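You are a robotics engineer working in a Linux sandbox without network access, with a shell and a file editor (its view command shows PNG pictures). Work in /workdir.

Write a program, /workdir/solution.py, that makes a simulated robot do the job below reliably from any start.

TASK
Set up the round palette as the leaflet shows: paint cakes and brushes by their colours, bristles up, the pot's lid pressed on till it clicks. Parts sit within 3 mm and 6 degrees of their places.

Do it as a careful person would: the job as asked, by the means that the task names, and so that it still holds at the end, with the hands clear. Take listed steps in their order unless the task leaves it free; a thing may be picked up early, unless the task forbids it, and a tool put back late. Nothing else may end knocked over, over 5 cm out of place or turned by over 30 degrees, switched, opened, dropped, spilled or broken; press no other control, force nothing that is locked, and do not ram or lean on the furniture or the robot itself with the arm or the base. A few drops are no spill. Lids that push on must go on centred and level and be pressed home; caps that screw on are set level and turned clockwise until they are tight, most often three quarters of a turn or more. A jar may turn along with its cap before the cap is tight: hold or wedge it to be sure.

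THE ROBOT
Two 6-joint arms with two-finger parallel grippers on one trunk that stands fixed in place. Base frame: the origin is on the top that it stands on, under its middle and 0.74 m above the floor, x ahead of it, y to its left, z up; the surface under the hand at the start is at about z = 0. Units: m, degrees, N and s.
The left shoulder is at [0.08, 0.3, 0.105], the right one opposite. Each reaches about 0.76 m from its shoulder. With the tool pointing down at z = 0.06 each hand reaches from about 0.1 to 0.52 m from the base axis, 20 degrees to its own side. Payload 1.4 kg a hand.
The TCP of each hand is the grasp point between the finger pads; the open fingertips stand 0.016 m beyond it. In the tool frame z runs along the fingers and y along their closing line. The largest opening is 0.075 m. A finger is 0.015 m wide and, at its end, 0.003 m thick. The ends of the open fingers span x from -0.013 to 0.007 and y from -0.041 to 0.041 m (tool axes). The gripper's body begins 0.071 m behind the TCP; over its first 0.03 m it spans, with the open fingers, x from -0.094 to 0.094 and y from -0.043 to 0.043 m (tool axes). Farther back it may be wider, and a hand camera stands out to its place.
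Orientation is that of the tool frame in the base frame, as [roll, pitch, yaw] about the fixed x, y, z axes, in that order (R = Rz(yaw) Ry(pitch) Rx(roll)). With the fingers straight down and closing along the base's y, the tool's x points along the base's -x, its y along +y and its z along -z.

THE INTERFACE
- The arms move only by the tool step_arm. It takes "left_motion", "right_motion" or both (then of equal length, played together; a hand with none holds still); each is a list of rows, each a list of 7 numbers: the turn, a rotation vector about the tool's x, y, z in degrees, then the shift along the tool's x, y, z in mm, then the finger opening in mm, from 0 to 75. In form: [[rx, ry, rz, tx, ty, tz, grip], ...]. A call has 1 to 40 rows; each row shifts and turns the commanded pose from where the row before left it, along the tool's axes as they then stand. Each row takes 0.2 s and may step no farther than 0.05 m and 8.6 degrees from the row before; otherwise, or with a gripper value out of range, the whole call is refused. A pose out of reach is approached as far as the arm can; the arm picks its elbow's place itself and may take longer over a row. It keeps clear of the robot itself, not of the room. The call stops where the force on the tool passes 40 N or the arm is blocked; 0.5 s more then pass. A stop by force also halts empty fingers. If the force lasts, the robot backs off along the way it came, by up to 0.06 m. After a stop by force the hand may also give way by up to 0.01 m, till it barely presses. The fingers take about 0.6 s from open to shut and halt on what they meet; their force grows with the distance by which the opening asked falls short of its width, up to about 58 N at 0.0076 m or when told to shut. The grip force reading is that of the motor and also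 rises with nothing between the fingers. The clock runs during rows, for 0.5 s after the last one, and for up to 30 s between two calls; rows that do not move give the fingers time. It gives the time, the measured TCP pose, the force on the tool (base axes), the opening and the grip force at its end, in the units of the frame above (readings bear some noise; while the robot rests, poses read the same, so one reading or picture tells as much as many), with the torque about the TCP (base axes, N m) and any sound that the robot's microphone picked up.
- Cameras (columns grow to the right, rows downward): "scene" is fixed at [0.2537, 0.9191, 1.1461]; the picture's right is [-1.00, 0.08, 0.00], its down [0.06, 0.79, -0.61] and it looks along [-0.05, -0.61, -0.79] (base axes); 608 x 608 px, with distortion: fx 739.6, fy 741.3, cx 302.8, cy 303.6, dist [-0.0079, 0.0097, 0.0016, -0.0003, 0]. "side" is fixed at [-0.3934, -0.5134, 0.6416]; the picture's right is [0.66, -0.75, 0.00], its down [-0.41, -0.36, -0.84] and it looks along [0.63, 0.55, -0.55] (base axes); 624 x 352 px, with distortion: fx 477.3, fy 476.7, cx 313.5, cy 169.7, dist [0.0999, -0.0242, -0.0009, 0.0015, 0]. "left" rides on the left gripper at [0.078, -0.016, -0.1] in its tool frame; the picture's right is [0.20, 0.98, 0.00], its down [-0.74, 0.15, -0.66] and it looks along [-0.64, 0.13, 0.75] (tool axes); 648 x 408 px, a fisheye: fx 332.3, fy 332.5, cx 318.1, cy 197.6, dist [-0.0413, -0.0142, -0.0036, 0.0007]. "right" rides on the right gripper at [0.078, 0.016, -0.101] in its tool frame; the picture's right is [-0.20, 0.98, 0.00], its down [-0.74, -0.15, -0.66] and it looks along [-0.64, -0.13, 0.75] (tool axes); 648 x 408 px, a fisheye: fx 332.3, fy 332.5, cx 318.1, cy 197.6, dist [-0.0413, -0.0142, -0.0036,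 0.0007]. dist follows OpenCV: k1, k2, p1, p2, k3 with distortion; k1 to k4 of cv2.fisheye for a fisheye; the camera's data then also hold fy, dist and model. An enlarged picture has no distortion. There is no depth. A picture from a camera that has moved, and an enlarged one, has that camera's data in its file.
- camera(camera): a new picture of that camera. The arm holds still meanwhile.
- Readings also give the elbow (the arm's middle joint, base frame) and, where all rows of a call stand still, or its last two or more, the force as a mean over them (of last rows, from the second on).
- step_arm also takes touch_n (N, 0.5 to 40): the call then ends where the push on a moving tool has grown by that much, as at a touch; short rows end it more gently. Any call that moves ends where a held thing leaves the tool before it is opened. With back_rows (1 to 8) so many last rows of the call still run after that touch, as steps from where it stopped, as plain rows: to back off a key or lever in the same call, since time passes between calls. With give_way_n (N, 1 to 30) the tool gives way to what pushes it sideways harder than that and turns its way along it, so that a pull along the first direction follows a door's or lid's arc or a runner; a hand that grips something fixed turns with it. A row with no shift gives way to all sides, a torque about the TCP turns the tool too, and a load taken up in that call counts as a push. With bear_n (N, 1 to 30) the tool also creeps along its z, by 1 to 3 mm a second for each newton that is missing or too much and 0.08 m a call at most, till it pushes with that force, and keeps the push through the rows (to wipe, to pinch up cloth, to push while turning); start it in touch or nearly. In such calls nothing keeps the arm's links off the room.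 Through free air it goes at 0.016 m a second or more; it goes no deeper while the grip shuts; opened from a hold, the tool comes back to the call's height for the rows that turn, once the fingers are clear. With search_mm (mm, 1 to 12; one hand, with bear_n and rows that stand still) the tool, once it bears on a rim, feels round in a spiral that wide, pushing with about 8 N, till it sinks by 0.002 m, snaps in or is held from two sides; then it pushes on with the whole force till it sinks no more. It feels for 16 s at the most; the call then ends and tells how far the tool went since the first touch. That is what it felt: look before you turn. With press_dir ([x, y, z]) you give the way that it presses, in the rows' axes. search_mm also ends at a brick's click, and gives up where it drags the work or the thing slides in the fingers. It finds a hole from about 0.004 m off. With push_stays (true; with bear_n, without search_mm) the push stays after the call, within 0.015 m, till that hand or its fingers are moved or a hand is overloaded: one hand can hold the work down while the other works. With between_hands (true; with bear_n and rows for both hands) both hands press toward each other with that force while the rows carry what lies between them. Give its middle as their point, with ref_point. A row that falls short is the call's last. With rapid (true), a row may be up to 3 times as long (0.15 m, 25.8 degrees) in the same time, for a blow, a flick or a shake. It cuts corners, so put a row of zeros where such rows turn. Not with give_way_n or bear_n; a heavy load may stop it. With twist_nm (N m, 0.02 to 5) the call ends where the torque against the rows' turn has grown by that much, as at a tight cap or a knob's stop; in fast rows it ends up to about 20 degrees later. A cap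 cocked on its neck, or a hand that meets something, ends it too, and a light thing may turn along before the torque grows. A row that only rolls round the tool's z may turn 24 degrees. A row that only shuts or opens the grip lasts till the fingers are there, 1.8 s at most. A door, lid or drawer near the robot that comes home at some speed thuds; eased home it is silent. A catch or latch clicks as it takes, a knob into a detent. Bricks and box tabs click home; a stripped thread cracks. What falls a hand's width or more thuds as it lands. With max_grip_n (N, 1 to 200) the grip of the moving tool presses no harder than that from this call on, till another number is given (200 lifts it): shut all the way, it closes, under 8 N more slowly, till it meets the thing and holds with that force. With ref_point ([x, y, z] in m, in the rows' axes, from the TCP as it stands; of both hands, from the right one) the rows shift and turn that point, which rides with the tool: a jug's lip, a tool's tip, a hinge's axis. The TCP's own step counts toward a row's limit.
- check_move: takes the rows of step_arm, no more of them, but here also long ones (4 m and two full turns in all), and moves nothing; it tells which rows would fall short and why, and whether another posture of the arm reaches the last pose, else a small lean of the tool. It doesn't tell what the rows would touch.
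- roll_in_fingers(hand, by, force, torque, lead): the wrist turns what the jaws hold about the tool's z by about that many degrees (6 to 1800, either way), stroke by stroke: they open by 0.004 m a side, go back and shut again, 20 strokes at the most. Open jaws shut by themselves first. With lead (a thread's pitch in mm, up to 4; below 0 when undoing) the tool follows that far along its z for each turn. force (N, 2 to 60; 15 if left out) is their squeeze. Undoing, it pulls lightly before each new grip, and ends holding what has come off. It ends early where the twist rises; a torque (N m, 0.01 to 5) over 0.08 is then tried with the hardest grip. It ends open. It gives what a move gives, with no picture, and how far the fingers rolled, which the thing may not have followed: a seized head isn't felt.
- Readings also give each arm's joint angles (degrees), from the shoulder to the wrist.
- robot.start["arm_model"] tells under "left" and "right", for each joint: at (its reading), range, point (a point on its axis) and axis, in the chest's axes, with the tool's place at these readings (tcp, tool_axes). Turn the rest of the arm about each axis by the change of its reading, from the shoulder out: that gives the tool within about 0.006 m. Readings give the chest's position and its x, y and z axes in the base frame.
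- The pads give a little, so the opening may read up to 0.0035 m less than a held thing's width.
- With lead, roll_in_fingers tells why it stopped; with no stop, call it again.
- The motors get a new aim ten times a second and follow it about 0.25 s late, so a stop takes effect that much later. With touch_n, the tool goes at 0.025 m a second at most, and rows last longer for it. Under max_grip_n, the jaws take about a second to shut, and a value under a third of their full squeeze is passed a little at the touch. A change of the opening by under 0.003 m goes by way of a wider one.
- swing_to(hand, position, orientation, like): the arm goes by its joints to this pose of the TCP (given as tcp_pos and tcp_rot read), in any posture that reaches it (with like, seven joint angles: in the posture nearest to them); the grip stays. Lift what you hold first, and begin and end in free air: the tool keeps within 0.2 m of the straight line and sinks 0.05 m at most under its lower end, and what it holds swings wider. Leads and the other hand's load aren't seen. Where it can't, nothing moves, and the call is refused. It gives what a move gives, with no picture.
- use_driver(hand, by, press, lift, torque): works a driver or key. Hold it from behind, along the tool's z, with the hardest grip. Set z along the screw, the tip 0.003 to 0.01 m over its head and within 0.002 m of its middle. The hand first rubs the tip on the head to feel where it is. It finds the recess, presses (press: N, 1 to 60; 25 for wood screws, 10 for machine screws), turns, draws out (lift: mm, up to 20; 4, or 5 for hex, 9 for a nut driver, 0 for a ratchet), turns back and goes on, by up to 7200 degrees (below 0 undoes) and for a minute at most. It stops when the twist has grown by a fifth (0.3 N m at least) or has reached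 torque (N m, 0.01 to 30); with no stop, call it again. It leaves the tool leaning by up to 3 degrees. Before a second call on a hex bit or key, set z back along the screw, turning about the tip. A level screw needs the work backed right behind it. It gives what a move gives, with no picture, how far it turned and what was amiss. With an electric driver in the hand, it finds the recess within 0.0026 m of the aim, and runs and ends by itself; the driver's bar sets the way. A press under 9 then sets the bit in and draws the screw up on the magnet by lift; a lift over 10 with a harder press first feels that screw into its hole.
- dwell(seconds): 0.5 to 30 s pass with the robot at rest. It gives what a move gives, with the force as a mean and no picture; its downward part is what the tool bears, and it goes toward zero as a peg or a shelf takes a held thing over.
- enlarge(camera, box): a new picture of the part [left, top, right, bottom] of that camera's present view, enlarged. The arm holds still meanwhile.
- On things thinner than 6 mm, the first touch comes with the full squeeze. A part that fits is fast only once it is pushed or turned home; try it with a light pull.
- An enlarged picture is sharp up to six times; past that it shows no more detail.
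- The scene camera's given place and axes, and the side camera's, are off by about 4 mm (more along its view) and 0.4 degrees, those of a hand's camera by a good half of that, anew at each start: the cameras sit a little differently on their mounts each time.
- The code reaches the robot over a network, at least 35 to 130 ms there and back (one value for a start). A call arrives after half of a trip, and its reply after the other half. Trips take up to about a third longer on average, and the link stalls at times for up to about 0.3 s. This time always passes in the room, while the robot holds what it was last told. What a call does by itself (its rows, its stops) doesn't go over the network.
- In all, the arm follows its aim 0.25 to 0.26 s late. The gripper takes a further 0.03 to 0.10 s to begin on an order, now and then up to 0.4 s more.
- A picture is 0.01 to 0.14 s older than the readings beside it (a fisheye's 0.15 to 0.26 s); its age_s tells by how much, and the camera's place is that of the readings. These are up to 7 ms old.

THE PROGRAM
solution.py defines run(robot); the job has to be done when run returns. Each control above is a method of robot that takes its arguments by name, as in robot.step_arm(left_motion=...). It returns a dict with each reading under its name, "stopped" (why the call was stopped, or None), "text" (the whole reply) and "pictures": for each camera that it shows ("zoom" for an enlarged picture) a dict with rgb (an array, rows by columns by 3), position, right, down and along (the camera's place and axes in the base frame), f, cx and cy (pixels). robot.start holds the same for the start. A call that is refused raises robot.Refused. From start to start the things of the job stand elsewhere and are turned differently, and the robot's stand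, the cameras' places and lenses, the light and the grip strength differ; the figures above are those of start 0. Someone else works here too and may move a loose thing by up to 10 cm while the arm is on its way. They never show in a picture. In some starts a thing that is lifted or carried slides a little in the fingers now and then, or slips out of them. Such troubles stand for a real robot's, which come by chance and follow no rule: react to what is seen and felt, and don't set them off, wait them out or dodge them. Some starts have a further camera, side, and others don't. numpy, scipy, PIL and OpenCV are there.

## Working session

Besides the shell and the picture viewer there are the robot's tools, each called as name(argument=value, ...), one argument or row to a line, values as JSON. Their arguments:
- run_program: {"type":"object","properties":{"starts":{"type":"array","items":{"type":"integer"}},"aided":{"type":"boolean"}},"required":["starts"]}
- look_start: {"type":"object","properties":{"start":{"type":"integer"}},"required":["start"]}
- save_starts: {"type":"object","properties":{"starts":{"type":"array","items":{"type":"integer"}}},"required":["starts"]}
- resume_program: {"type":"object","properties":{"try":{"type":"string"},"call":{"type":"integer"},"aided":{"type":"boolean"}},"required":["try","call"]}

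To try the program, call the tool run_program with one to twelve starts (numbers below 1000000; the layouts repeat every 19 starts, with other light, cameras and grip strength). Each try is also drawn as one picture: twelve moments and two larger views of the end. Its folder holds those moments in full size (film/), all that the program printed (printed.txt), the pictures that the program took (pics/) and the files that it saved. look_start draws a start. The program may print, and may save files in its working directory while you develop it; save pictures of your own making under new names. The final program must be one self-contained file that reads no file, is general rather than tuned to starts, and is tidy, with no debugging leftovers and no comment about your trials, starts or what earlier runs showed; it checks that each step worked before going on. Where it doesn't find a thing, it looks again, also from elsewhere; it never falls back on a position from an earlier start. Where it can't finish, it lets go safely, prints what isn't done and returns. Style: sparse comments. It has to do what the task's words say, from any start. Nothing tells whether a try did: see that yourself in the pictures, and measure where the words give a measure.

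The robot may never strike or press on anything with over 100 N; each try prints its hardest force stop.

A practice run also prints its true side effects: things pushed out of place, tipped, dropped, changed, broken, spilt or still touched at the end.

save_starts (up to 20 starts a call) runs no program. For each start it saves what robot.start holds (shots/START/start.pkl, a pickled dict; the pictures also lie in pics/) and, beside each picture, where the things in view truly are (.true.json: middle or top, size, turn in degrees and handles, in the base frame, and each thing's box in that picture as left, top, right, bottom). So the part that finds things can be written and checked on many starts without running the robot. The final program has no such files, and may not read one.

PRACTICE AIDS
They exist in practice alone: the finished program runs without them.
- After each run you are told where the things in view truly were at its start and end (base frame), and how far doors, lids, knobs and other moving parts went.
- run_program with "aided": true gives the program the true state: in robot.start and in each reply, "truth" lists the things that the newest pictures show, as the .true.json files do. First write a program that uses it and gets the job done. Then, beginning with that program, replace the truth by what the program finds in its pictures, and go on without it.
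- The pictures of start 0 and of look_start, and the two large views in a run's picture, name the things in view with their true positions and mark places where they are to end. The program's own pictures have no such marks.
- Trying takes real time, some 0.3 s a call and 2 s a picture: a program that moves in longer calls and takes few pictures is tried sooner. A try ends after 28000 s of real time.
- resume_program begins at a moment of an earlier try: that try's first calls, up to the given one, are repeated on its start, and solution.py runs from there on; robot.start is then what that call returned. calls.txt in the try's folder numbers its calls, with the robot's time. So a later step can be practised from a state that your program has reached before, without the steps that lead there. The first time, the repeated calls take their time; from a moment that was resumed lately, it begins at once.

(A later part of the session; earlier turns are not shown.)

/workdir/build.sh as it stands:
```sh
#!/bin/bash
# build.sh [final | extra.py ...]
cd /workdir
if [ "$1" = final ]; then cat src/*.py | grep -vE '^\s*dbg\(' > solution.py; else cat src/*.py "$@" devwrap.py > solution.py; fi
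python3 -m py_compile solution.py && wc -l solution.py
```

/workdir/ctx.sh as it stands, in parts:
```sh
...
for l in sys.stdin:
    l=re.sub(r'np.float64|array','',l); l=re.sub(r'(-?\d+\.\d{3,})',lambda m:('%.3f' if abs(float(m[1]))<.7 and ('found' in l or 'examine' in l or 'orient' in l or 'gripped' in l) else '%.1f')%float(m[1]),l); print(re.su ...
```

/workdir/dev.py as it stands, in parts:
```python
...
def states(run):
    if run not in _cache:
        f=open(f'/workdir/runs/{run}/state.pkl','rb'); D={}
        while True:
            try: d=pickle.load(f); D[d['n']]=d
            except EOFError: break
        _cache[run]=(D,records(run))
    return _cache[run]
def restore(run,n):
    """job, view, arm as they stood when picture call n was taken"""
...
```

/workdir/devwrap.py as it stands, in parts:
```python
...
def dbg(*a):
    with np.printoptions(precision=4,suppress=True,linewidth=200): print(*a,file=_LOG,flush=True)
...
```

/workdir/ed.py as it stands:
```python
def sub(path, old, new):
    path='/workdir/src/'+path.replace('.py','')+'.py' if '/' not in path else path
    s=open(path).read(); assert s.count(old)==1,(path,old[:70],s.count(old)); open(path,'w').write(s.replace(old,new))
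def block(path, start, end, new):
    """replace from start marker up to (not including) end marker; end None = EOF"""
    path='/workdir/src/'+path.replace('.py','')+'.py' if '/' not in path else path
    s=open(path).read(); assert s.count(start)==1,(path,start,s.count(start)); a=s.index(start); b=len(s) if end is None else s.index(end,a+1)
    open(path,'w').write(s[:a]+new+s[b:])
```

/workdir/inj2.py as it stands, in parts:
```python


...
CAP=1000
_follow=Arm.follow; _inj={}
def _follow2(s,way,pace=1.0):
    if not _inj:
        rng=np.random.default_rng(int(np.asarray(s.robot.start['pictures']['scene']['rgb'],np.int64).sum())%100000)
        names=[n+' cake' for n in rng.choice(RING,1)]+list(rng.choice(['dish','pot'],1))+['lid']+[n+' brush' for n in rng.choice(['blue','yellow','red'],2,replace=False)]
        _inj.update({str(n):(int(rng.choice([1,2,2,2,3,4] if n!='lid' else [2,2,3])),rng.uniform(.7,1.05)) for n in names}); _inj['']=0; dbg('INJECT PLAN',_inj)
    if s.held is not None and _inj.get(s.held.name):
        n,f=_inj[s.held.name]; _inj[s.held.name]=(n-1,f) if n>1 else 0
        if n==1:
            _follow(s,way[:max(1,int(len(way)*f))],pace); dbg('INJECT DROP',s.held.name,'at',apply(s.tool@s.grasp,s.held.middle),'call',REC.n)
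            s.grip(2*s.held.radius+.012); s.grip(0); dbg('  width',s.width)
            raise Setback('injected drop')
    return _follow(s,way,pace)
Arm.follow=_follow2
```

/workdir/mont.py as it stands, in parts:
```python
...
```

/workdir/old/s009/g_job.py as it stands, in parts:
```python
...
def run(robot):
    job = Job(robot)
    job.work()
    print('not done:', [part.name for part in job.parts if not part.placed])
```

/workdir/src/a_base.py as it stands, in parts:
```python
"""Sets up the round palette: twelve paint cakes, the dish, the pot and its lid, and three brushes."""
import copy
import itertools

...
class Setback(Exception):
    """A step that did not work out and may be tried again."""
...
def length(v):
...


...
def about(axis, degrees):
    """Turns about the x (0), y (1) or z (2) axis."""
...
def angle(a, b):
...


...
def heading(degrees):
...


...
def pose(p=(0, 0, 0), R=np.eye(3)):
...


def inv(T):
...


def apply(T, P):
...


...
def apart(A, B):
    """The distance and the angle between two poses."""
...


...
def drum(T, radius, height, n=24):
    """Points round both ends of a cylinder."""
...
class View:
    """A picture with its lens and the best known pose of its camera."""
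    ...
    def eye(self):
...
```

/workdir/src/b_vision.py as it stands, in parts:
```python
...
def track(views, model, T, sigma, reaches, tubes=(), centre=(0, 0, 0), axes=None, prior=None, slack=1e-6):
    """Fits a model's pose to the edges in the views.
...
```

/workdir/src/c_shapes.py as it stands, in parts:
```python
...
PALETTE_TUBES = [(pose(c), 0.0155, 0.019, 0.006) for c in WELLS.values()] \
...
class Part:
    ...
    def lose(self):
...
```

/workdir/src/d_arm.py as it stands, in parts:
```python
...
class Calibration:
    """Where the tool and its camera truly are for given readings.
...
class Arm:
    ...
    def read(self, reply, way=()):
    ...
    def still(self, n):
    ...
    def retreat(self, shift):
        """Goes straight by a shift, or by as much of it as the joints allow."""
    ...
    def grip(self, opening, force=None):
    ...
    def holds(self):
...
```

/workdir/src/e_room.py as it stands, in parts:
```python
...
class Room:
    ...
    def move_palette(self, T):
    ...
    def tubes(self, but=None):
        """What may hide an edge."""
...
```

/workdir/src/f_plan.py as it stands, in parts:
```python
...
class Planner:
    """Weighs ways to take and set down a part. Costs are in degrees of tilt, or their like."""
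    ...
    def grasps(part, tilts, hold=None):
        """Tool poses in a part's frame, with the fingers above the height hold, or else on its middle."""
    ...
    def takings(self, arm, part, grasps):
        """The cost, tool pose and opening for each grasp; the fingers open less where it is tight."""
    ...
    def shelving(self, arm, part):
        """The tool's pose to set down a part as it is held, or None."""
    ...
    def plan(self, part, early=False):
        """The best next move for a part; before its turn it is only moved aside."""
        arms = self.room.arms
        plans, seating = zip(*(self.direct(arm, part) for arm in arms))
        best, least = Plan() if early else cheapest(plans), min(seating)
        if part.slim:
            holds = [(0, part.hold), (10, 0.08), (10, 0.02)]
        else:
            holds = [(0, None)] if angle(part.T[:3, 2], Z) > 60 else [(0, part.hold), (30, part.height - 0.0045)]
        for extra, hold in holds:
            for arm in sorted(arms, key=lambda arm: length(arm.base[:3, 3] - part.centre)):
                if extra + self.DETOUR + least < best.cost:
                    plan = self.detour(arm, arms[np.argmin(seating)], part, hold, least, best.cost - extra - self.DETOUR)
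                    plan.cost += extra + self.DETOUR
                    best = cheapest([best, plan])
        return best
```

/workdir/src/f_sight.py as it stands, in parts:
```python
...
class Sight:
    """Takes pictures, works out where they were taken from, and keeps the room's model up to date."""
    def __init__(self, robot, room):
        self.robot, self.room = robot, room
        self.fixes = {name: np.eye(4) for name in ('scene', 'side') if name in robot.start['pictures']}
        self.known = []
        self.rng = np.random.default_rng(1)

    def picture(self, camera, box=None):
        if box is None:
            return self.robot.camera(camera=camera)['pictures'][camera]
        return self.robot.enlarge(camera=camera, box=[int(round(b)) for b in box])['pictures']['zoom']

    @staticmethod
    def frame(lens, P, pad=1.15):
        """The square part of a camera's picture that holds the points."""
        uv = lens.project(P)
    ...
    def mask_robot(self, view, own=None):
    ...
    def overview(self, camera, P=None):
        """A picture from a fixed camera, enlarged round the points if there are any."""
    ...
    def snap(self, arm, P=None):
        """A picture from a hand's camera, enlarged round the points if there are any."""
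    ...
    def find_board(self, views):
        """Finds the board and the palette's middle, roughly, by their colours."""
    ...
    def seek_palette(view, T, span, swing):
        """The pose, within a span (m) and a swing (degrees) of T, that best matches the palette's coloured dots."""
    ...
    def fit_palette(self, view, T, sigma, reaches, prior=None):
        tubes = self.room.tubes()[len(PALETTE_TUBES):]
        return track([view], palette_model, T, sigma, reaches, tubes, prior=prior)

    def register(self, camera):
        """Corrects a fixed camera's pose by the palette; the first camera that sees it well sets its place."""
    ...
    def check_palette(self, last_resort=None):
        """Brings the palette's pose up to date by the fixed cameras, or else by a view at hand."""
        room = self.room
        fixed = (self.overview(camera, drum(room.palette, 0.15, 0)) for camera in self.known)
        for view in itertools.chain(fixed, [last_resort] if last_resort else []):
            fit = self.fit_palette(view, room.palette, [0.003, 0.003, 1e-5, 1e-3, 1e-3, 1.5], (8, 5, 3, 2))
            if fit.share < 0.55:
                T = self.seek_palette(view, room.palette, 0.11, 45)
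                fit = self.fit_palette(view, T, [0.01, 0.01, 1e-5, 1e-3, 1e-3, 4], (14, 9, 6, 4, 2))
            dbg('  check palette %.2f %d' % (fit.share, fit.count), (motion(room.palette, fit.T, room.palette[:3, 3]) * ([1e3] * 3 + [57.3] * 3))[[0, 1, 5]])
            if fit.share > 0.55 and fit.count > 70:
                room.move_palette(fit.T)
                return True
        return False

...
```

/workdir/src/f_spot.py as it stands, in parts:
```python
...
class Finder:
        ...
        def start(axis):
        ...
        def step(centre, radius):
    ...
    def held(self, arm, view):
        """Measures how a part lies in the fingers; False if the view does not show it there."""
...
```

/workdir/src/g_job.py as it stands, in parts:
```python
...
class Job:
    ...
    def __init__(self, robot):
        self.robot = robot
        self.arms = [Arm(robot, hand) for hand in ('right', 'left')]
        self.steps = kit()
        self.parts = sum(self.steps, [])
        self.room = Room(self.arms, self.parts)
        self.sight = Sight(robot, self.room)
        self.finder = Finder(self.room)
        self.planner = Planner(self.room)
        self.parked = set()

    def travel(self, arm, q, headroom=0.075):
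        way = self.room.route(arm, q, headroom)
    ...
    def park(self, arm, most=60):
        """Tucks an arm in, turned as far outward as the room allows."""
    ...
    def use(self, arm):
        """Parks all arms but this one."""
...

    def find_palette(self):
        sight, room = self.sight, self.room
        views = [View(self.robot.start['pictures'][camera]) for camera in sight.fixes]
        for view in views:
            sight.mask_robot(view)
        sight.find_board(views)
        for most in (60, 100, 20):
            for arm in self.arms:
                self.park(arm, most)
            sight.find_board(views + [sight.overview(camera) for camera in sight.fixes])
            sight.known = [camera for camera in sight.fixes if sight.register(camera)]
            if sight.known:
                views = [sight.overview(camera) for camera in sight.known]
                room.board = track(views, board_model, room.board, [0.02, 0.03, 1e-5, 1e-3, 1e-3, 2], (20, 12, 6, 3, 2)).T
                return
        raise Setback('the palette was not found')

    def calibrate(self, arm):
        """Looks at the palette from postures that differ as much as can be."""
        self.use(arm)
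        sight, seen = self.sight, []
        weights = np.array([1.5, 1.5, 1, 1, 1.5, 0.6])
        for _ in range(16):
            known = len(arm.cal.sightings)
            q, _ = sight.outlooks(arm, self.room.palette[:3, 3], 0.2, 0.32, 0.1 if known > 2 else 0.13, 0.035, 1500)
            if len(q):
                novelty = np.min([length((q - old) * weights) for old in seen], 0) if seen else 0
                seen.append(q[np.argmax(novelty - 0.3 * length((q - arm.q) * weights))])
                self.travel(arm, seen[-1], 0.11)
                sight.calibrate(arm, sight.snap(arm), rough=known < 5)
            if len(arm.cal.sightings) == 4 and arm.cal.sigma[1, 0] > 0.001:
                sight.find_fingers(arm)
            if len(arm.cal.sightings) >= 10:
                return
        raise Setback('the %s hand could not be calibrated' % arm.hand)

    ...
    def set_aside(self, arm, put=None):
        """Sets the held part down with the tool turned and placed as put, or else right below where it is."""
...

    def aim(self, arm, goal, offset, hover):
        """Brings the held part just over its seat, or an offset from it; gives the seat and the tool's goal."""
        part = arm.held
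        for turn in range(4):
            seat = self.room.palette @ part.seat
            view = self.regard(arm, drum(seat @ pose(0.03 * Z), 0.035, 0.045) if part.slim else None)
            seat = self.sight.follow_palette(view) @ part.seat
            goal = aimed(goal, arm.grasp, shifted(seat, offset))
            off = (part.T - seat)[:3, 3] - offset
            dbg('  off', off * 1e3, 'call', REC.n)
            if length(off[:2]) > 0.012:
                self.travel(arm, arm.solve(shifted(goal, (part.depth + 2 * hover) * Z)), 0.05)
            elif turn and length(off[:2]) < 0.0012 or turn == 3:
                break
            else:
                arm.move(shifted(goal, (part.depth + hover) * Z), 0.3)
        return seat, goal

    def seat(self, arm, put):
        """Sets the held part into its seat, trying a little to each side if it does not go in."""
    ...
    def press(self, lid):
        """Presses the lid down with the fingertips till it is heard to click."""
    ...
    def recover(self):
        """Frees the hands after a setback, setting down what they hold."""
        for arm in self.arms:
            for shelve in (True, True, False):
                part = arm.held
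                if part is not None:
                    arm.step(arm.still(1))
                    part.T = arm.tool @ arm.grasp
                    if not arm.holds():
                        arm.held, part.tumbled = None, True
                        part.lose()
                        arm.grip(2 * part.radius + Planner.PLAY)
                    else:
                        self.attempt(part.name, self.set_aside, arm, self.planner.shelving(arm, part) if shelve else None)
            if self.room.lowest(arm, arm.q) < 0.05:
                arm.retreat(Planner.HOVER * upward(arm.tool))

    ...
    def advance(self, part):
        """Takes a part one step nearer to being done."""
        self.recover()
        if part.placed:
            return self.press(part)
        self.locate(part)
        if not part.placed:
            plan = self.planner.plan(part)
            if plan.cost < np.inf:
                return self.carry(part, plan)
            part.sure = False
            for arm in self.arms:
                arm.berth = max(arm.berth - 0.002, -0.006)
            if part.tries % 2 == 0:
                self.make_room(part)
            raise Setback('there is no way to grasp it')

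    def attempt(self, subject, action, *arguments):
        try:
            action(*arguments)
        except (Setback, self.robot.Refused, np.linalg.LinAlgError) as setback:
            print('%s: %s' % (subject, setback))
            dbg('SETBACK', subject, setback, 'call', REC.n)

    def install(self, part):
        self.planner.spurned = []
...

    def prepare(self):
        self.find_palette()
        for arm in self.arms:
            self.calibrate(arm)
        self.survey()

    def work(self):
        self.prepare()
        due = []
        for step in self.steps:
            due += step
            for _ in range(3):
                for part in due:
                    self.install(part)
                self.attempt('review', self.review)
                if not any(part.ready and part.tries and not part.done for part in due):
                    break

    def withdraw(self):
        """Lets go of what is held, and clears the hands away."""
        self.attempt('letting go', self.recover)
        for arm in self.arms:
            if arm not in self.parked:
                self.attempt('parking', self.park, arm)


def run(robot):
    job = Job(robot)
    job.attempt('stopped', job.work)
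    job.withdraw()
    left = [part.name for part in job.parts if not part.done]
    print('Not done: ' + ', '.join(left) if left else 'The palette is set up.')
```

```bash
cd /workdir && python3 - <<'E'
from ed import *
sub('f_sight','''        tubes = self.room.tubes()[len(PALETTE_TUBES):]
''','''        tubes = [(T @ part.seat if part.placed else part.T, 0.0, part.radius, part.height)
                 for part in self.room.parts if part.T is not None]
''')
sub('f_sight','''        fixed = (self.overview(camera, drum(room.palette, 0.15, 0)) for camera in self.known)
''','''        fixed = (self.overview(camera, drum(room.palette, radius, 0)) for radius in (0.15, 0.26) for camera in self.known)
''')
sub('f_sight','''self.seek_palette(view, room.palette, 0.11, 45)''','''self.seek_palette(view, room.palette, 0.15, 90)''')
sub('g_job','''                    arm.step(arm.still(1))
                    part.T = arm.tool @ arm.grasp
                    if not arm.holds():
                        arm.held, part.tumbled = None, True
                        part.lose()
                        arm.grip(2 * part.radius + Planner.PLAY)
                    else:
                        self.attempt(part.name, self.set_aside, arm, self.planner.shelving(arm, part) if shelve else None)
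''','''                    arm.step(arm.still(1))
                    part.T = arm.tool @ arm.grasp
                    if arm.holds():
                        self.attempt(part.name, self.shelve if elsewhere else self.set_aside, arm)
                    else:
                        arm.held, part.tumbled = None, True
                        part.lose()
                        arm.grip(2 * part.radius + Planner.PLAY)
''')
sub('g_job','for shelve in (True, True, False):','for elsewhere in (True, True, False):')
sub('g_job','''    def aim(self, arm, goal, offset, hover):
''','''    def shelve(self, arm):
        """Sets the held part down on a free spot, first drawing it well out of its seat."""
        part = arm.held
        if length((part.T - self.room.palette @ part.seat)[:2, 3]) < 0.015:
            arm.retreat((part.depth + 0.015) * Z)
        self.finder.held(arm, self.sight.snap(arm))
        self.set_aside(arm, self.planner.shelving(arm, part))

    def aim(self, arm, goal, offset, hover):
''')
E
cat > t25.py <<'E'
from dev import *
import re
def last_pic(run,pat,k=0):
    log=open(f'runs/{run}/dev.log').read(); call=int(re.findall(pat+r'.* call (\d+)',log)[k]); D,L=states(run); return max(n for n in D if n<=call),call
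if __name__=='__main__':
  for run,name in(('016_start20','red brush'),('016_start9','blue brush'),('016_start12','yellow brush'),('016_start2','blue brush'),('016_start20','yellow brush')):
    n,call=last_pic(run,'SETBACK '+name+' there is no way',0); job,v,arm=restore(run,n); p=job.by[name]; pl=job.planner
    print(run,n,apply(inv(job.room.palette),[p.T[:3,3],apply(p.T,.15*Z)]))
    for hold in(.01,.02,.035,.048,.065,.08,.095,.115):
        tilts=np.arange(-180,180,6.); tilts=tilts[np.abs(np.abs(tilts)-angle(p.T[:3,2],Z))<45]
        print('  ',hold,[round(pl.takings(a,p,pl.grasps(p,tilts,hold))[0].min(),0) for a in job.arms])
E
python3 t25.py | sed 's/np.float64//g'
```

```text
016_start20 768 [[ 0.045 -0.031  0.015]
 [-0.104 -0.032  0.003]]
   0.01 [(inf), (inf)]
   0.02 [(inf), (inf)]
   0.035 [(inf), (inf)]
   0.048 [(inf), (inf)]
   0.065 [(inf), (inf)]
   0.08 [(inf), (inf)]
   0.095 [(68.0), (71.0)]
   0.115 [(inf), (inf)]
016_start9 903 [[ 0.102 -0.05   0.004]
 [-0.043 -0.012  0.004]]
   0.01 [(inf), (inf)]
   0.02 [(inf), (inf)]
   0.035 [(inf), (inf)]
   0.048 [(inf), (inf)]
   0.065 [(inf), (inf)]
   0.08 [(inf), (inf)]
   0.095 [(inf), (inf)]
   0.115 [(inf), (inf)]
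016_start12 596 [[ 0.205 -0.249 -0.018]
 [ 0.206 -0.099 -0.018]]
   0.01 [(46.0), (inf)]
   0.02 [(inf), (inf)]
   0.035 [(inf), (inf)]
   0.048 [(inf), (inf)]
   0.065 [(inf), (inf)]
   0.08 [(inf), (inf)]
   0.095 [(inf), (inf)]
   0.115 [(inf), (inf)]
016_start2 532 [[ 0.208 -0.148 -0.015]
 [ 0.21   0.001 -0.006]]
   0.01 [(inf), (inf)]
   0.02 [(inf), (inf)]
   0.035 [(inf), (inf)]
   0.048 [(inf), (inf)]
   0.065 [(inf), (inf)]
   0.08 [(inf), (inf)]
   0.095 [(inf), (inf)]
   0.115 [(inf), (inf)]
016_start20 678 [[ 0.022 -0.135 -0.006]
 [ 0.168 -0.103 -0.006]]
   0.01 [(84.0), (inf)]
   0.02 [(80.0), (inf)]
   0.035 [(44.0), (inf)]
   0.048 [(27.0), (inf)]
   0.065 [(3.0), (inf)]
   0.08 [(2.0), (inf)]
   0.095 [(2.0), (inf)]
   0.115 [(4.0), (inf)]
```

```bash
cd /workdir && python3 - <<'E'
from ed import *
sub('f_plan','''            holds = [(0, part.hold), (10, 0.08), (10, 0.02)]
''','''            holds = [(0, part.hold), (10, 0.08), (10, 0.02)] + [(50, hold) for hold in (0.065, 0.035, 0.095, 0.01)]
''')
sub('g_job','''        self.recover()
        if part.placed:
            return self.press(part)
''','''        self.recover()
        if self.upset:
            self.upset = not self.sight.check_palette()
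        if part.placed:
            return self.press(part)
''')
sub('g_job','''            print('%s: %s' % (subject, setback))
''','''            print('%s: %s' % (subject, setback))
            self.upset = True
''')
sub('g_job','''        self.parked = set()
''','''        self.parked = set()
        self.upset = False
''')
E
cat > t26.py <<'E'
from t25 import *
for run,name in(('016_start20','red brush'),('016_start12','yellow brush')):
    n,call=last_pic(run,'SETBACK '+name+' there is no way',0); job,v,arm=restore(run,n); p=job.by[name]; t=time.time()
    P=job.planner.plan(p); print(P.cost,P.arm and (P.arm.hand,P.put[:3,3]),time.time()-t)
# palette found again after being dragged?
class R:
    def __init__(s,v): s.v=v
for run,lo,hi in(('016_start15',583,592),('016_start9',803,812),('016_start25',600,620)):
    D,L=states(run)
    for n in [k for k in D if lo<=k<=hi]:
        job,v,arm=restore(run,n); job.sight.known=[]; print(run,n,D[n]['kind'],end=' '); t=time.time(); job.sight.check_palette(v); print('    %.1fs'%(time.time()-t))
E
python3 t26.py
```

```text
205.78749457874824 ('left', array([0.342, 0.17 , 0.028])) 3.1982922554016113
192.54923138759213 ('right', array([0.262, 0.164, 0.03 ])) 1.6818420886993408
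016_start15 586 right   check palette 0.14 3 [-102.512   -3.928  -10.657]
    0.1s
016_start15 587 side   check palette 0.17 32 [  17.951 -125.151  -12.869]
    0.1s
016_start15 590 right   check palette 0.00 0 [ 24.171 -95.957 -25.502]
    0.1s
016_start15 591 side   check palette 0.19 28 [  17.773 -125.439  -12.477]
    0.1s
016_start9 806 right   check palette 0.15 11 [-23.212 -99.331 -31.552]
    0.1s
016_start9 807 scene   check palette 0.04 6 [137.873 -83.055  38.637]
    0.1s
016_start9 808 side   check palette 0.27 15 [ -16.791 -141.131  -34.882]
    0.1s
016_start9 810 right   check palette 0.00 0 [ -6.005 -50.999 -67.505]
    0.1s
016_start9 811 scene   check palette 0.06 8 [135.061 -51.417  33.854]
    0.1s
016_start9 812 side   check palette 0.05 5 [-67.629  68.069   3.802]
    0.1s
016_start25 600 left   check palette 0.14 7 [-54.125  86.186  24.921]
    0.1s
016_start25 606 left   check palette 0.03 0 [-51.342 -49.883  57.427]
    0.1s
016_start25 607 side   check palette 0.75 162 [ 14.139 -89.591   3.593]
    0.1s
016_start25 609 left   check palette 0.01 0 [ 53.726 -90.361  11.882]
    0.1s
016_start25 610 side   check palette 0.09 19 [-142.69    -5.444   -4.572]
    0.1s
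016_start25 613 left   check palette 0.12 5 [151.625 137.427  38.271]
    0.1s
016_start25 618 left   check palette 0.10 7 [156.165 144.959  38.375]
    0.1s
```

```bash
cd /workdir && python3 - <<'E'
from ed import *
block('g_job','    def find_palette(self):','    def calibrate(self, arm):','''    def find_palette(self):
        sight, room = self.sight, self.room
        sight.forget()
        views = [] if room.board is not None else [View(self.robot.start['pictures'][camera]) for camera in sight.fixes]
        for view in views:
            sight.mask_robot(view)
        if views:
            sight.find_board(views)
        for most in (60, 100, 20):
            for arm in self.arms:
                self.park(arm, most)
            sight.find_board(views + [sight.overview(camera) for camera in sight.fixes])
            sight.known = [camera for camera in sight.fixes if sight.register(camera)]
            if sight.known:
                views = [sight.overview(camera) for camera in sight.known]
                room.board = track(views, board_model, room.board, [0.02, 0.03, 1e-5, 1e-3, 1e-3, 2], (20, 12, 6, 3, 2)).T
                return
        raise Setback('the palette was not found')

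''')
sub('f_sight','''        self.fixes = {name: np.eye(4) for name in ('scene', 'side') if name in robot.start['pictures']}
        self.known = []
        self.rng = np.random.default_rng(1)
''','''        self.rng = np.random.default_rng(1)
        self.forget()

    def forget(self):
        """Drops all corrections to the cameras and the arms."""
        self.fixes = {name: np.eye(4) for name in ('scene', 'side') if name in self.robot.start['pictures']}
        self.known = []
        for arm in self.room.arms:
            arm.cal = Calibration(arm.base, arm.cal.mount)
''')
block('g_job','    def prepare(self):','    def withdraw(self):','''    def prepare(self):
        """Finds the palette and calibrates the arms by it, which holds only if it stays where it is."""
        self.find_palette()
        before = self.room.palette
        for arm in self.arms:
            self.calibrate(arm)
        self.use(None)
        self.sight.check_palette()
        if apart(before, self.room.palette)[0] > 0.002:
            raise Setback('the palette has been moved')

    def work(self):
        if not any(self.attempt('getting ready', self.prepare) for _ in range(3)):
            return
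        self.attempt('survey', self.survey)
        due = []
        for step in self.steps:
            due += step
            for _ in range(3):
                for part in due:
                    self.install(part)
                self.attempt('review', self.review)
                if not any(part.ready and part.tries and not part.done for part in due):
                    break

''')
sub('g_job','''    def attempt(self, subject, action, *arguments):
        try:
            action(*arguments)
''','''    def attempt(self, subject, action, *arguments):
        """Runs an action; False if it met with a setback."""
        try:
            action(*arguments)
            return True
''')
sub('g_job','''            dbg('SETBACK', subject, setback, 'call', REC.n)
''','''            dbg('SETBACK', subject, setback, 'call', REC.n)
            return False
''')
sub('g_job',"""    job.attempt('stopped', job.work)
""","""    job.work()
""")
sub('a_base','import copy\n','')
E
grep -n "copy\." src/*.py; grep -n "def install" -A12 src/g_job.py
```

```text
437:    def install(self, part):
438-        self.planner.spurned = []
439-        for arm in self.arms:
440-            arm.berth = 0.0
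441-        for _ in range(min(part.tries, 7)):
442-            if part.ready and not part.done:
443-                part.tries -= 1
444-                self.attempt(part.name, self.advance, part)
445-
446-    def review(self):
447-        """Checks that all that has been set in is still in its seat. A pot goes by its lid once that has clicked."""
448-        sight, room = self.sight, self.room
449-
```

```bash
cd /workdir && python3 - <<'E'
from ed import *
sub('g_job','''        self.attempt('survey', self.survey)
''','''        any(self.attempt('survey', self.survey) for _ in range(3))
''')
block('g_job','''        if not any(self.attempt('getting ready', self.prepare)''','        due = []','''        for stage in (self.prepare, self.survey):
            if not any(self.attempt('getting ready', stage) for _ in range(3)):
                return
''')
E
cat > inj3.py <<'E'


# ---- development only: misplace the palette in the program's mind, as if it had been moved ----
_find,_seat,_chk=Job.find_palette,Job.seat,Sight.check_palette; _st=dict(find=0,seat=0,arm=False)
def _rng(s): return np.random.default_rng(int(np.asarray(s.robot.start['pictures']['scene']['rgb'],np.int64).sum())%100000+7)
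def _shift(room,rng):
    d=rng.uniform(.04,.1)*heading(rng.choice([-90,90])+rng.uniform(-15,15)); a=rng.uniform(-15,15)
    room.move_palette(room.palette@pose(d,about(2,a))); dbg('INJECT PALETTE',d,a,'call',REC.n)
def _find2(s):
    _find(s); _st['find']+=1; rng=_rng(s)
    if _st['find']==1 and rng.uniform()<.4: _shift(s.room,rng)
def _seat2(s,arm,put):
    _st['seat']+=1; rng=_rng(s); rng.uniform(); _st['arm']=_st['seat']==rng.integers(1,13); _seat(s,arm,put)
def _chk2(s,last=None):
    r=_chk(s,last)
    if _st['arm']: _st['arm']=False; _shift(s.room,_rng(s))
    return r
Job.find_palette,Job.seat,Sight.check_palette=_find2,_seat2,_chk2
E
sed -i "s/list(rng.choice(\['dish','pot'\],1))+\['lid'\]+\[n+' brush' for n in rng.choice(\['blue','yellow','red'\],2,replace=False)\]/[n+' brush' for n in rng.choice(['blue','yellow','red'],1)]/" inj2.py; grep -n "names=" inj2.py; ./build.sh inj2.py inj3.py; cp -r src old/s017
```

```text
9:        names=[n+' cake' for n in rng.choice(RING,1)]+[n+' brush' for n in rng.choice(['blue','yellow','red'],1)]
2301 solution.py
```

run_program(
  starts=[4,9,14,15,18,20],
  aided=true,
)

```text
start 4: the program ran to its end; ended at 1293 s after 708 calls; force stops 0; side effects: none; picture: runs/017_start4/film.png
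truly, at the start (base frame, m): paint cake middle [0.295, -0.343, 0.02], turned -90.0 degrees; paint cake middle [0.192, -0.326, 0.02], turned 26.0 degrees; paint cake middle [0.226, -0.278, 0.02], turned -90.0 degrees; paint cake middle [0.154, 0.338, 0.015], turned -92.0 degrees; paint cake middle [0.247, 0.285, 0.02], turned 165.0 degrees; paint cake middle [0.139, 0.079, 0.008], turned -179.0 degrees; paint cake middle [0.328, 0.162, 0.02], turned -123.0 degrees; paint cake middle [0.291, -0.293, 0.02], turned 100.0 degrees; paint cake middle [0.142, 0.17, 0.008], turned 104.0 degrees; paint cake middle [0.149, 0.264, 0.008], turned -42.0 degrees; paint cake middle [0.318, 0.108, 0.02], turned -114.0 degrees; paint cake middle [0.297, 0.228, 0.02], turned -90.0 degrees; round brush middle [0.287, -0.452, 0.028], turned -90.0 degrees; round brush middle [0.287, -0.498, 0.028], turned -90.0 degrees; round brush middle [0.287, -0.406, 0.028], turned -90.0 degrees; rinsing pot middle [0.407, 0.128, 0.04], turned -90.0 degrees
truly, at the end (base frame, m): paint cake middle [0.292, 0.002, 0.032], turned 140.0 degrees; paint cake middle [0.342, 0.003, 0.032], turned 126.0 degrees; paint cake middle [0.387, -0.023, 0.032], turned -10.0 degrees; paint cake middle [0.411, -0.067, 0.032], turned 49.0 degrees; paint cake middle [0.412, -0.117, 0.032], turned 175.0 degrees; paint cake middle [0.386, -0.161, 0.032], turned -159.0 degrees; paint cake middle [0.342, -0.187, 0.032], turned -93.0 degrees; paint cake middle [0.292, -0.186, 0.032], turned 91.0 degrees; paint cake middle [0.247, -0.161, 0.032], turned 23.0 degrees; paint cake middle [0.222, -0.117, 0.032], turned 118.0 degrees; paint cake middle [0.223, -0.066, 0.032], turned -123.0 degrees; paint cake middle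 [0.248, -0.023, 0.032], turned 61.0 degrees; round brush middle [0.349, -0.144, 0.099], turned -1.0 degrees; round brush middle [0.316, -0.144, 0.099], turned -9.0 degrees; round brush middle [0.284, -0.144, 0.099], turned 140.0 degrees; rinsing pot middle [0.349, -0.079, 0.052], turned -130.0 degrees
getting ready: the right hand could not be calibrated
orange cake: injected drop
red brush: injected drop
red brush: it has been moved
red brush: stopped in row 19 (left hand): the held thing left the tool; the commanded pose is now the measured one
The palette is set up.
calls 708 t 1292.9 real 1767 cpu 99

start 9: the program ran to its end; ended at 1127 s after 670 calls; force stops 0; side effects: none; picture: runs/017_start9/film.png
truly, at the start (base frame, m): paint cake middle [0.307, -0.126, 0.02], turned -30.0 degrees; paint cake middle [0.16, -0.182, 0.014], turned -92.0 degrees; paint cake middle [0.163, -0.105, 0.015], turned 146.0 degrees; paint cake middle [0.204, 0.475, 0.02], turned -71.0 degrees; paint cake middle [0.373, 0.445, 0.02], turned 21.0 degrees; paint cake middle [0.24, 0.291, 0.02], turned 8.0 degrees; paint cake middle [0.294, 0.363, 0.02], turned -90.0 degrees; paint cake middle [0.297, -0.077, 0.02], turned -90.0 degrees; paint cake middle [0.206, 0.342, 0.02], turned 76.0 degrees; paint cake middle [0.161, 0.425, 0.014], turned 102.0 degrees; paint cake middle [0.296, 0.295, 0.02], turned -90.0 degrees; paint cake middle [0.314, 0.427, 0.02], turned 127.0 degrees; round brush middle [0.287, -0.252, 0.028], turned -90.0 degrees; round brush middle [0.287, -0.298, 0.028], turned -90.0 degrees; round brush middle [0.287, -0.206, 0.028], turned -90.0 degrees; rinsing pot middle [0.471, 0.318, 0.04], turned 77.0 degrees
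truly, at the end (base frame, m): paint cake middle [0.291, 0.203, 0.032], turned 40.0 degrees; paint cake middle [0.343, 0.203, 0.032], turned 9.0 degrees; paint cake middle [0.386, 0.177, 0.032], turned -126.0 degrees; paint cake middle [0.411, 0.133, 0.032], turned -101.0 degrees; paint cake middle [0.412, 0.083, 0.032], turned -100.0 degrees; paint cake middle [0.386, 0.038, 0.032], turned -2.0 degrees; paint cake middle [0.343, 0.014, 0.032], turned 50.0 degrees; paint cake middle [0.292, 0.014, 0.032], turned 120.0 degrees; paint cake middle [0.248, 0.039, 0.032], turned -144.0 degrees; paint cake middle [0.223, 0.083, 0.032], turned -5.0 degrees; paint cake middle [0.223, 0.133, 0.032], turned -130.0 degrees; paint cake middle [0.248, 0.177, 0.032], turned 67.0 degrees; round brush middle [0.349, 0.056, 0.099], turned -7.0 degrees; round brush middle [0.317, 0.056, 0.099], turned -70.0 degrees; round brush middle [0.285, 0.056, 0.099], turned -76.0 degrees; rinsing pot middle [0.349, 0.122, 0.052], turned 38.0 degrees
orange cake: no clear way
grey cake: injected drop
yellow brush: injected drop
The palette is set up.
calls 670 t 1126.6 real 1651 cpu 99

start 14: the program ran to its end; ended at 1974 s after 1000 calls; force stops 0; side effects: none; picture: runs/017_start14/film.png
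truly, at the start (base frame, m): paint cake middle [0.314, -0.448, 0.02], turned 142.0 degrees; paint cake middle [0.213, -0.449, 0.02], turned 48.0 degrees; paint cake middle [0.129, -0.414, 0.008], turned 139.0 degrees; paint cake middle [0.132, 0.205, 0.008], turned -15.0 degrees; paint cake middle [0.318, 0.232, 0.02], turned 175.0 degrees; paint cake middle [0.177, -0.03, 0.02], turned 179.0 degrees; paint cake middle [0.313, 0.067, 0.02], turned -91.0 degrees; paint cake middle [0.297, -0.377, 0.02], turned -90.0 degrees; paint cake middle [0.223, 0.042, 0.02], turned 120.0 degrees; paint cake middle [0.156, 0.114, 0.015], turned -89.0 degrees; paint cake middle [0.296, -0.005, 0.02], turned -90.0 degrees; paint cake middle [0.304, 0.146, 0.02], turned -180.0 degrees; round brush middle [0.287, -0.552, 0.028], turned -90.0 degrees; round brush middle [0.287, -0.598, 0.028], turned -90.0 degrees; round brush middle [0.287, -0.506, 0.028], turned -90.0 degrees; rinsing pot middle [0.399, 0.064, 0.04], turned 107.0 degrees
truly, at the end (base frame, m): paint cake middle [0.292, -0.098, 0.032], turned -148.0 degrees; paint cake middle [0.342, -0.098, 0.032], turned -102.0 degrees; paint cake middle [0.386, -0.123, 0.032], turned -101.0 degrees; paint cake middle [0.411, -0.167, 0.032], turned -136.0 degrees; paint cake middle [0.412, -0.218, 0.032], turned -105.0 degrees; paint cake middle [0.386, -0.261, 0.032], turned -141.0 degrees; paint cake middle [0.342, -0.286, 0.032], turned 18.0 degrees; paint cake middle [0.292, -0.286, 0.032], turned -71.0 degrees; paint cake middle [0.247, -0.261, 0.032], turned 100.0 degrees; paint cake middle [0.222, -0.218, 0.032], turned -149.0 degrees; paint cake middle [0.222, -0.167, 0.032], turned 180.0 degrees; paint cake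 middle [0.247, -0.123, 0.032], turned 138.0 degrees; round brush middle [0.349, -0.245, 0.099], turned -21.0 degrees; round brush middle [0.533, -0.363, 0.006], turned 173.0 degrees; round brush middle [0.285, -0.243, 0.099], turned -101.0 degrees; rinsing pot middle [0.349, -0.177, 0.052], turned 98.0 degrees
getting ready: the palette has been moved
white cake: injected drop
yellow brush: injected drop
yellow brush: there is no way to grasp it
yellow brush: there is no way to grasp it
yellow brush: there is no way to grasp it
yellow brush: it is not where it was
yellow brush: it is not where it was
yellow brush: it is nowhere to be seen
yellow brush: it is nowhere to be seen
yellow brush: it is nowhere to be seen
yellow brush: it is nowhere to be seen
yellow brush: it is nowhere to be seen
yellow brush: it is not where it was
yellow brush: it is nowhere to be seen
yellow brush: it is nowhere to be seen
yellow brush: it is nowhere to be seen
yellow brush: it is nowhere to be seen
CAPPED
calls 1001 t 1973.6 real 2550 cpu 247

start 15: the program ran to its end; ended at 1748 s after 873 calls; force stops 0; side effects: none; picture: runs/017_start15/film.png
truly, at the start (base frame, m): paint cake middle [0.295, -0.443, 0.02], turned -90.0 degrees; paint cake middle [0.229, -0.443, 0.02], turned -90.0 degrees; paint cake middle [0.226, -0.378, 0.02], turned -90.0 degrees; paint cake middle [0.163, 0.19, 0.015], turned 129.0 degrees; paint cake middle [0.308, 0.219, 0.02], turned 56.0 degrees; paint cake middle [0.189, -0.028, 0.02], turned 35.0 degrees; paint cake middle [0.245, 0.054, 0.02], turned 126.0 degrees; paint cake middle [0.344, -0.42, 0.02], turned -94.0 degrees; paint cake middle [0.178, 0.043, 0.02], turned 7.0 degrees; paint cake middle [0.182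, 0.091, 0.02], turned 15.0 degrees; paint cake middle [0.339, -0.001, 0.02], turned 98.0 degrees; paint cake middle [0.254, 0.135, 0.02], turned -95.0 degrees; round brush middle [0.287, -0.552, 0.028], turned -90.0 degrees; round brush middle [0.287, -0.598, 0.028], turned -90.0 degrees; round brush middle [0.287, -0.506, 0.028], turned -90.0 degrees; rinsing pot middle [0.381, 0.058, 0.04], turned -173.0 degrees
truly, at the end (base frame, m): paint cake middle [0.292, -0.098, 0.032], turned -20.0 degrees; paint cake middle [0.343, -0.098, 0.032], turned 121.0 degrees; paint cake middle [0.386, -0.123, 0.032], turned 90.0 degrees; paint cake middle [0.412, -0.167, 0.032], turned 66.0 degrees; paint cake middle [0.411, -0.218, 0.032], turned 126.0 degrees; paint cake middle [0.387, -0.261, 0.032], turned 66.0 degrees; paint cake middle [0.342, -0.286, 0.032], turned 66.0 degrees; paint cake middle [0.292, -0.286, 0.032], turned 111.0 degrees; paint cake middle [0.263, -0.224, 0.039], turned -22.0 degrees; paint cake middle [0.222, -0.218, 0.032], turned -5.0 degrees; paint cake middle [0.222, -0.167, 0.032], turned 18.0 degrees; paint cake middle [0.247, -0.123, 0.032], turned 55.0 degrees; round brush middle [0.505, -0.445, 0.018], turned -46.0 degrees; round brush middle [0.318, -0.244, 0.099], turned -16.0 degrees; round brush middle [0.285, -0.244, 0.099], turned -107.0 degrees; rinsing pot middle [0.35, -0.178, 0.052], turned 177.0 degrees
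green cake: it has been moved
brown cake: injected drop
brown cake: there is no way to grasp it
brown cake: there is no way to grasp it
brown cake: there is no way to grasp it
brown cake: there is no way to grasp it
brown cake: there is no way to grasp it
brown cake: there is no way to grasp it
brown cake: there is no way to grasp it
brown cake: there is no way to grasp it
brown cake: there is no way to grasp it
brown cake: there is no way to grasp it
brown cake: there is no way to grasp it
brown cake: there is no way to grasp it
brown cake: there is no way to grasp it
brown cake: there is no way to grasp it
brown cake: there is no way to grasp it
brown cake: there is no way to grasp it
brown cake: there is no way to grasp it
brown cake: there is no way to grasp it
brown cake: there is no way to grasp it
blue brush: injected drop
blue brush: there is no way to grasp it
blue brush: there is no way to grasp it
blue brush: there is no way to grasp it
blue brush: there is no way to grasp it
blue brush: there is no way to grasp it
blue brush: there is no way to grasp it
blue brush: there is no way to grasp it
blue brush: there is no way to grasp it
blue brush: there is no way to grasp it
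blue brush: there is no way to grasp it
blue brush: there is no way to grasp it
blue brush: there is no way to grasp it
blue brush: there is no way to grasp it
blue brush: there is no way to grasp it
blue brush: there is no way to grasp it
blue brush: there is no way to grasp it
blue brush: there is no way to grasp it
blue brush: there is no way to grasp it
blue brush: there is no way to grasp it
Not done: brown cake, blue brush
calls 873 t 1747.7 real 2326 cpu 248

start 18: the program ran to its end; ended at 1083 s after 589 calls; force stops 0; side effects: none; picture: runs/017_start18/film.png
truly, at the start (base frame, m): paint cake middle [0.295, -0.343, 0.02], turned -90.0 degrees; paint cake middle [0.241, -0.325, 0.02], turned 145.0 degrees; paint cake middle [0.238, -0.264, 0.02], turned 138.0 degrees; paint cake middle [0.179, 0.26, 0.02], turned 9.0 degrees; paint cake middle [0.33, 0.319, 0.02], turned -159.0 degrees; paint cake middle [0.226, 0.094, 0.02], turned -90.0 degrees; paint cake middle [0.293, 0.14, 0.02], turned 165.0 degrees; paint cake middle [0.317, -0.255, 0.02], turned -8.0 degrees; paint cake middle [0.152, 0.12, 0.008], turned 179.0 degrees; paint cake middle [0.183, 0.187, 0.02], turned 175.0 degrees; paint cake middle [0.319, 0.073, 0.02], turned 131.0 degrees; paint cake middle [0.297, 0.228, 0.02], turned -90.0 degrees; round brush middle [0.287, -0.452, 0.028], turned -90.0 degrees; round brush middle [0.287, -0.498, 0.028], turned -90.0 degrees; round brush middle [0.287, -0.406, 0.028], turned -90.0 degrees; rinsing pot middle [0.406, 0.171, 0.04], turned 154.0 degrees
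truly, at the end (base frame, m): paint cake middle [0.292, 0.003, 0.032], turned -20.0 degrees; paint cake middle [0.343, 0.002, 0.032], turned -44.0 degrees; paint cake middle [0.386, -0.023, 0.032], turned -152.0 degrees; paint cake middle [0.412, -0.067, 0.032], turned 178.0 degrees; paint cake middle [0.412, -0.117, 0.032], turned -169.0 degrees; paint cake middle [0.386, -0.161, 0.032], turned 99.0 degrees; paint cake middle [0.343, -0.186, 0.032], turned -73.0 degrees; paint cake middle [0.292, -0.186, 0.032], turned 2.0 degrees; paint cake middle [0.248, -0.161, 0.032], turned 138.0 degrees; paint cake middle [0.223, -0.118, 0.032], turned -5.0 degrees; paint cake middle [0.223, -0.066, 0.032], turned -69.0 degrees; paint cake middle [0.249, -0.022, 0.032], turned 49.0 degrees; round brush middle [0.349, -0.144, 0.099], turned -15.0 degrees; round brush middle [0.317, -0.144, 0.099], turned -66.0 degrees; round brush middle [0.285, -0.143, 0.099], turned -97.0 degrees; rinsing pot middle [0.35, -0.078, 0.052], turned 126.0 degrees
teal cake: injected drop
yellow brush: injected drop
The palette is set up.
calls 589 t 1082.8 real 1478 cpu 78

start 20: the program ran to its end; ended at 1831 s after 1000 calls; force stops 0; side effects: none; picture: runs/017_start20/film.png
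truly, at the start (base frame, m): paint cake middle [0.292, -0.46, 0.02], turned -63.0 degrees; paint cake middle [0.161, -0.446, 0.014], turned -66.0 degrees; paint cake middle [0.238, -0.397, 0.02], turned -5.0 degrees; paint cake middle [0.25, 0.279, 0.008], turned -33.0 degrees; paint cake middle [0.28, 0.207, 0.02], turned -44.0 degrees; paint cake middle [0.162, 0.03, 0.015], turned -68.0 degrees; paint cake middle [0.294, 0.063, 0.02], turned -90.0 degrees; paint cake middle [0.297, -0.377, 0.02], turned -90.0 degrees; paint cake middle [0.184, 0.081, 0.02], turned 180.0 degrees; paint cake middle [0.145, 0.167, 0.008], turned -58.0 degrees; paint cake middle [0.296, -0.005, 0.02], turned -90.0 degrees; paint cake middle [0.297, 0.128, 0.02], turned -90.0 degrees; round brush middle [0.287, -0.552, 0.028], turned -90.0 degrees; round brush middle [0.287, -0.598, 0.028], turned -90.0 degrees; round brush middle [0.287, -0.506, 0.028], turned -90.0 degrees; rinsing pot middle [0.389, 0.065, 0.04], turned -57.0 degrees
truly, at the end (base frame, m): paint cake middle [0.227, 0.019, 0.02], turned 109.0 degrees; paint cake middle [0.305, 0.103, 0.02], turned -154.0 degrees; paint cake middle [0.397, -0.077, 0.026], turned 103.0 degrees; paint cake middle [0.411, -0.166, 0.032], turned -170.0 degrees; paint cake middle [0.28, 0.207, 0.02], turned -44.0 degrees; paint cake middle [0.162, 0.03, 0.015], turned -68.0 degrees; paint cake middle [0.297, 0.063, 0.02], turned -102.0 degrees; paint cake middle [0.297, -0.377, 0.02], turned -90.0 degrees; paint cake middle [0.184, 0.081, 0.02], turned 180.0 degrees; paint cake middle [0.145, 0.167, 0.008], turned -58.0 degrees; paint cake middle [0.296, -0.005, 0.02], turned -90.0 degrees; paint cake middle [0.292, 0.139,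 0.02], turned -86.0 degrees; round brush middle [0.287, -0.552, 0.028], turned -90.0 degrees; round brush middle [0.287, -0.598, 0.028], turned -90.0 degrees; round brush middle [0.287, -0.506, 0.028], turned -90.0 degrees; rinsing pot middle [0.389, 0.065, 0.04], turned -57.0 degrees
pink cake: injected drop
red cake: it is not where it was
red cake: it has been moved
red cake: it is not where it was
red cake: it is nowhere to be seen
red cake: it is nowhere to be seen
red cake: it is nowhere to be seen
red cake: it is not where it was
red cake: the palette is not in sight
red cake: the palette is not in sight
red cake: the palette is not in sight
red cake: it has been moved
red cake: it is not where it was
CAPPED
calls 1001 t 1830.8 real 2523 cpu 324
```

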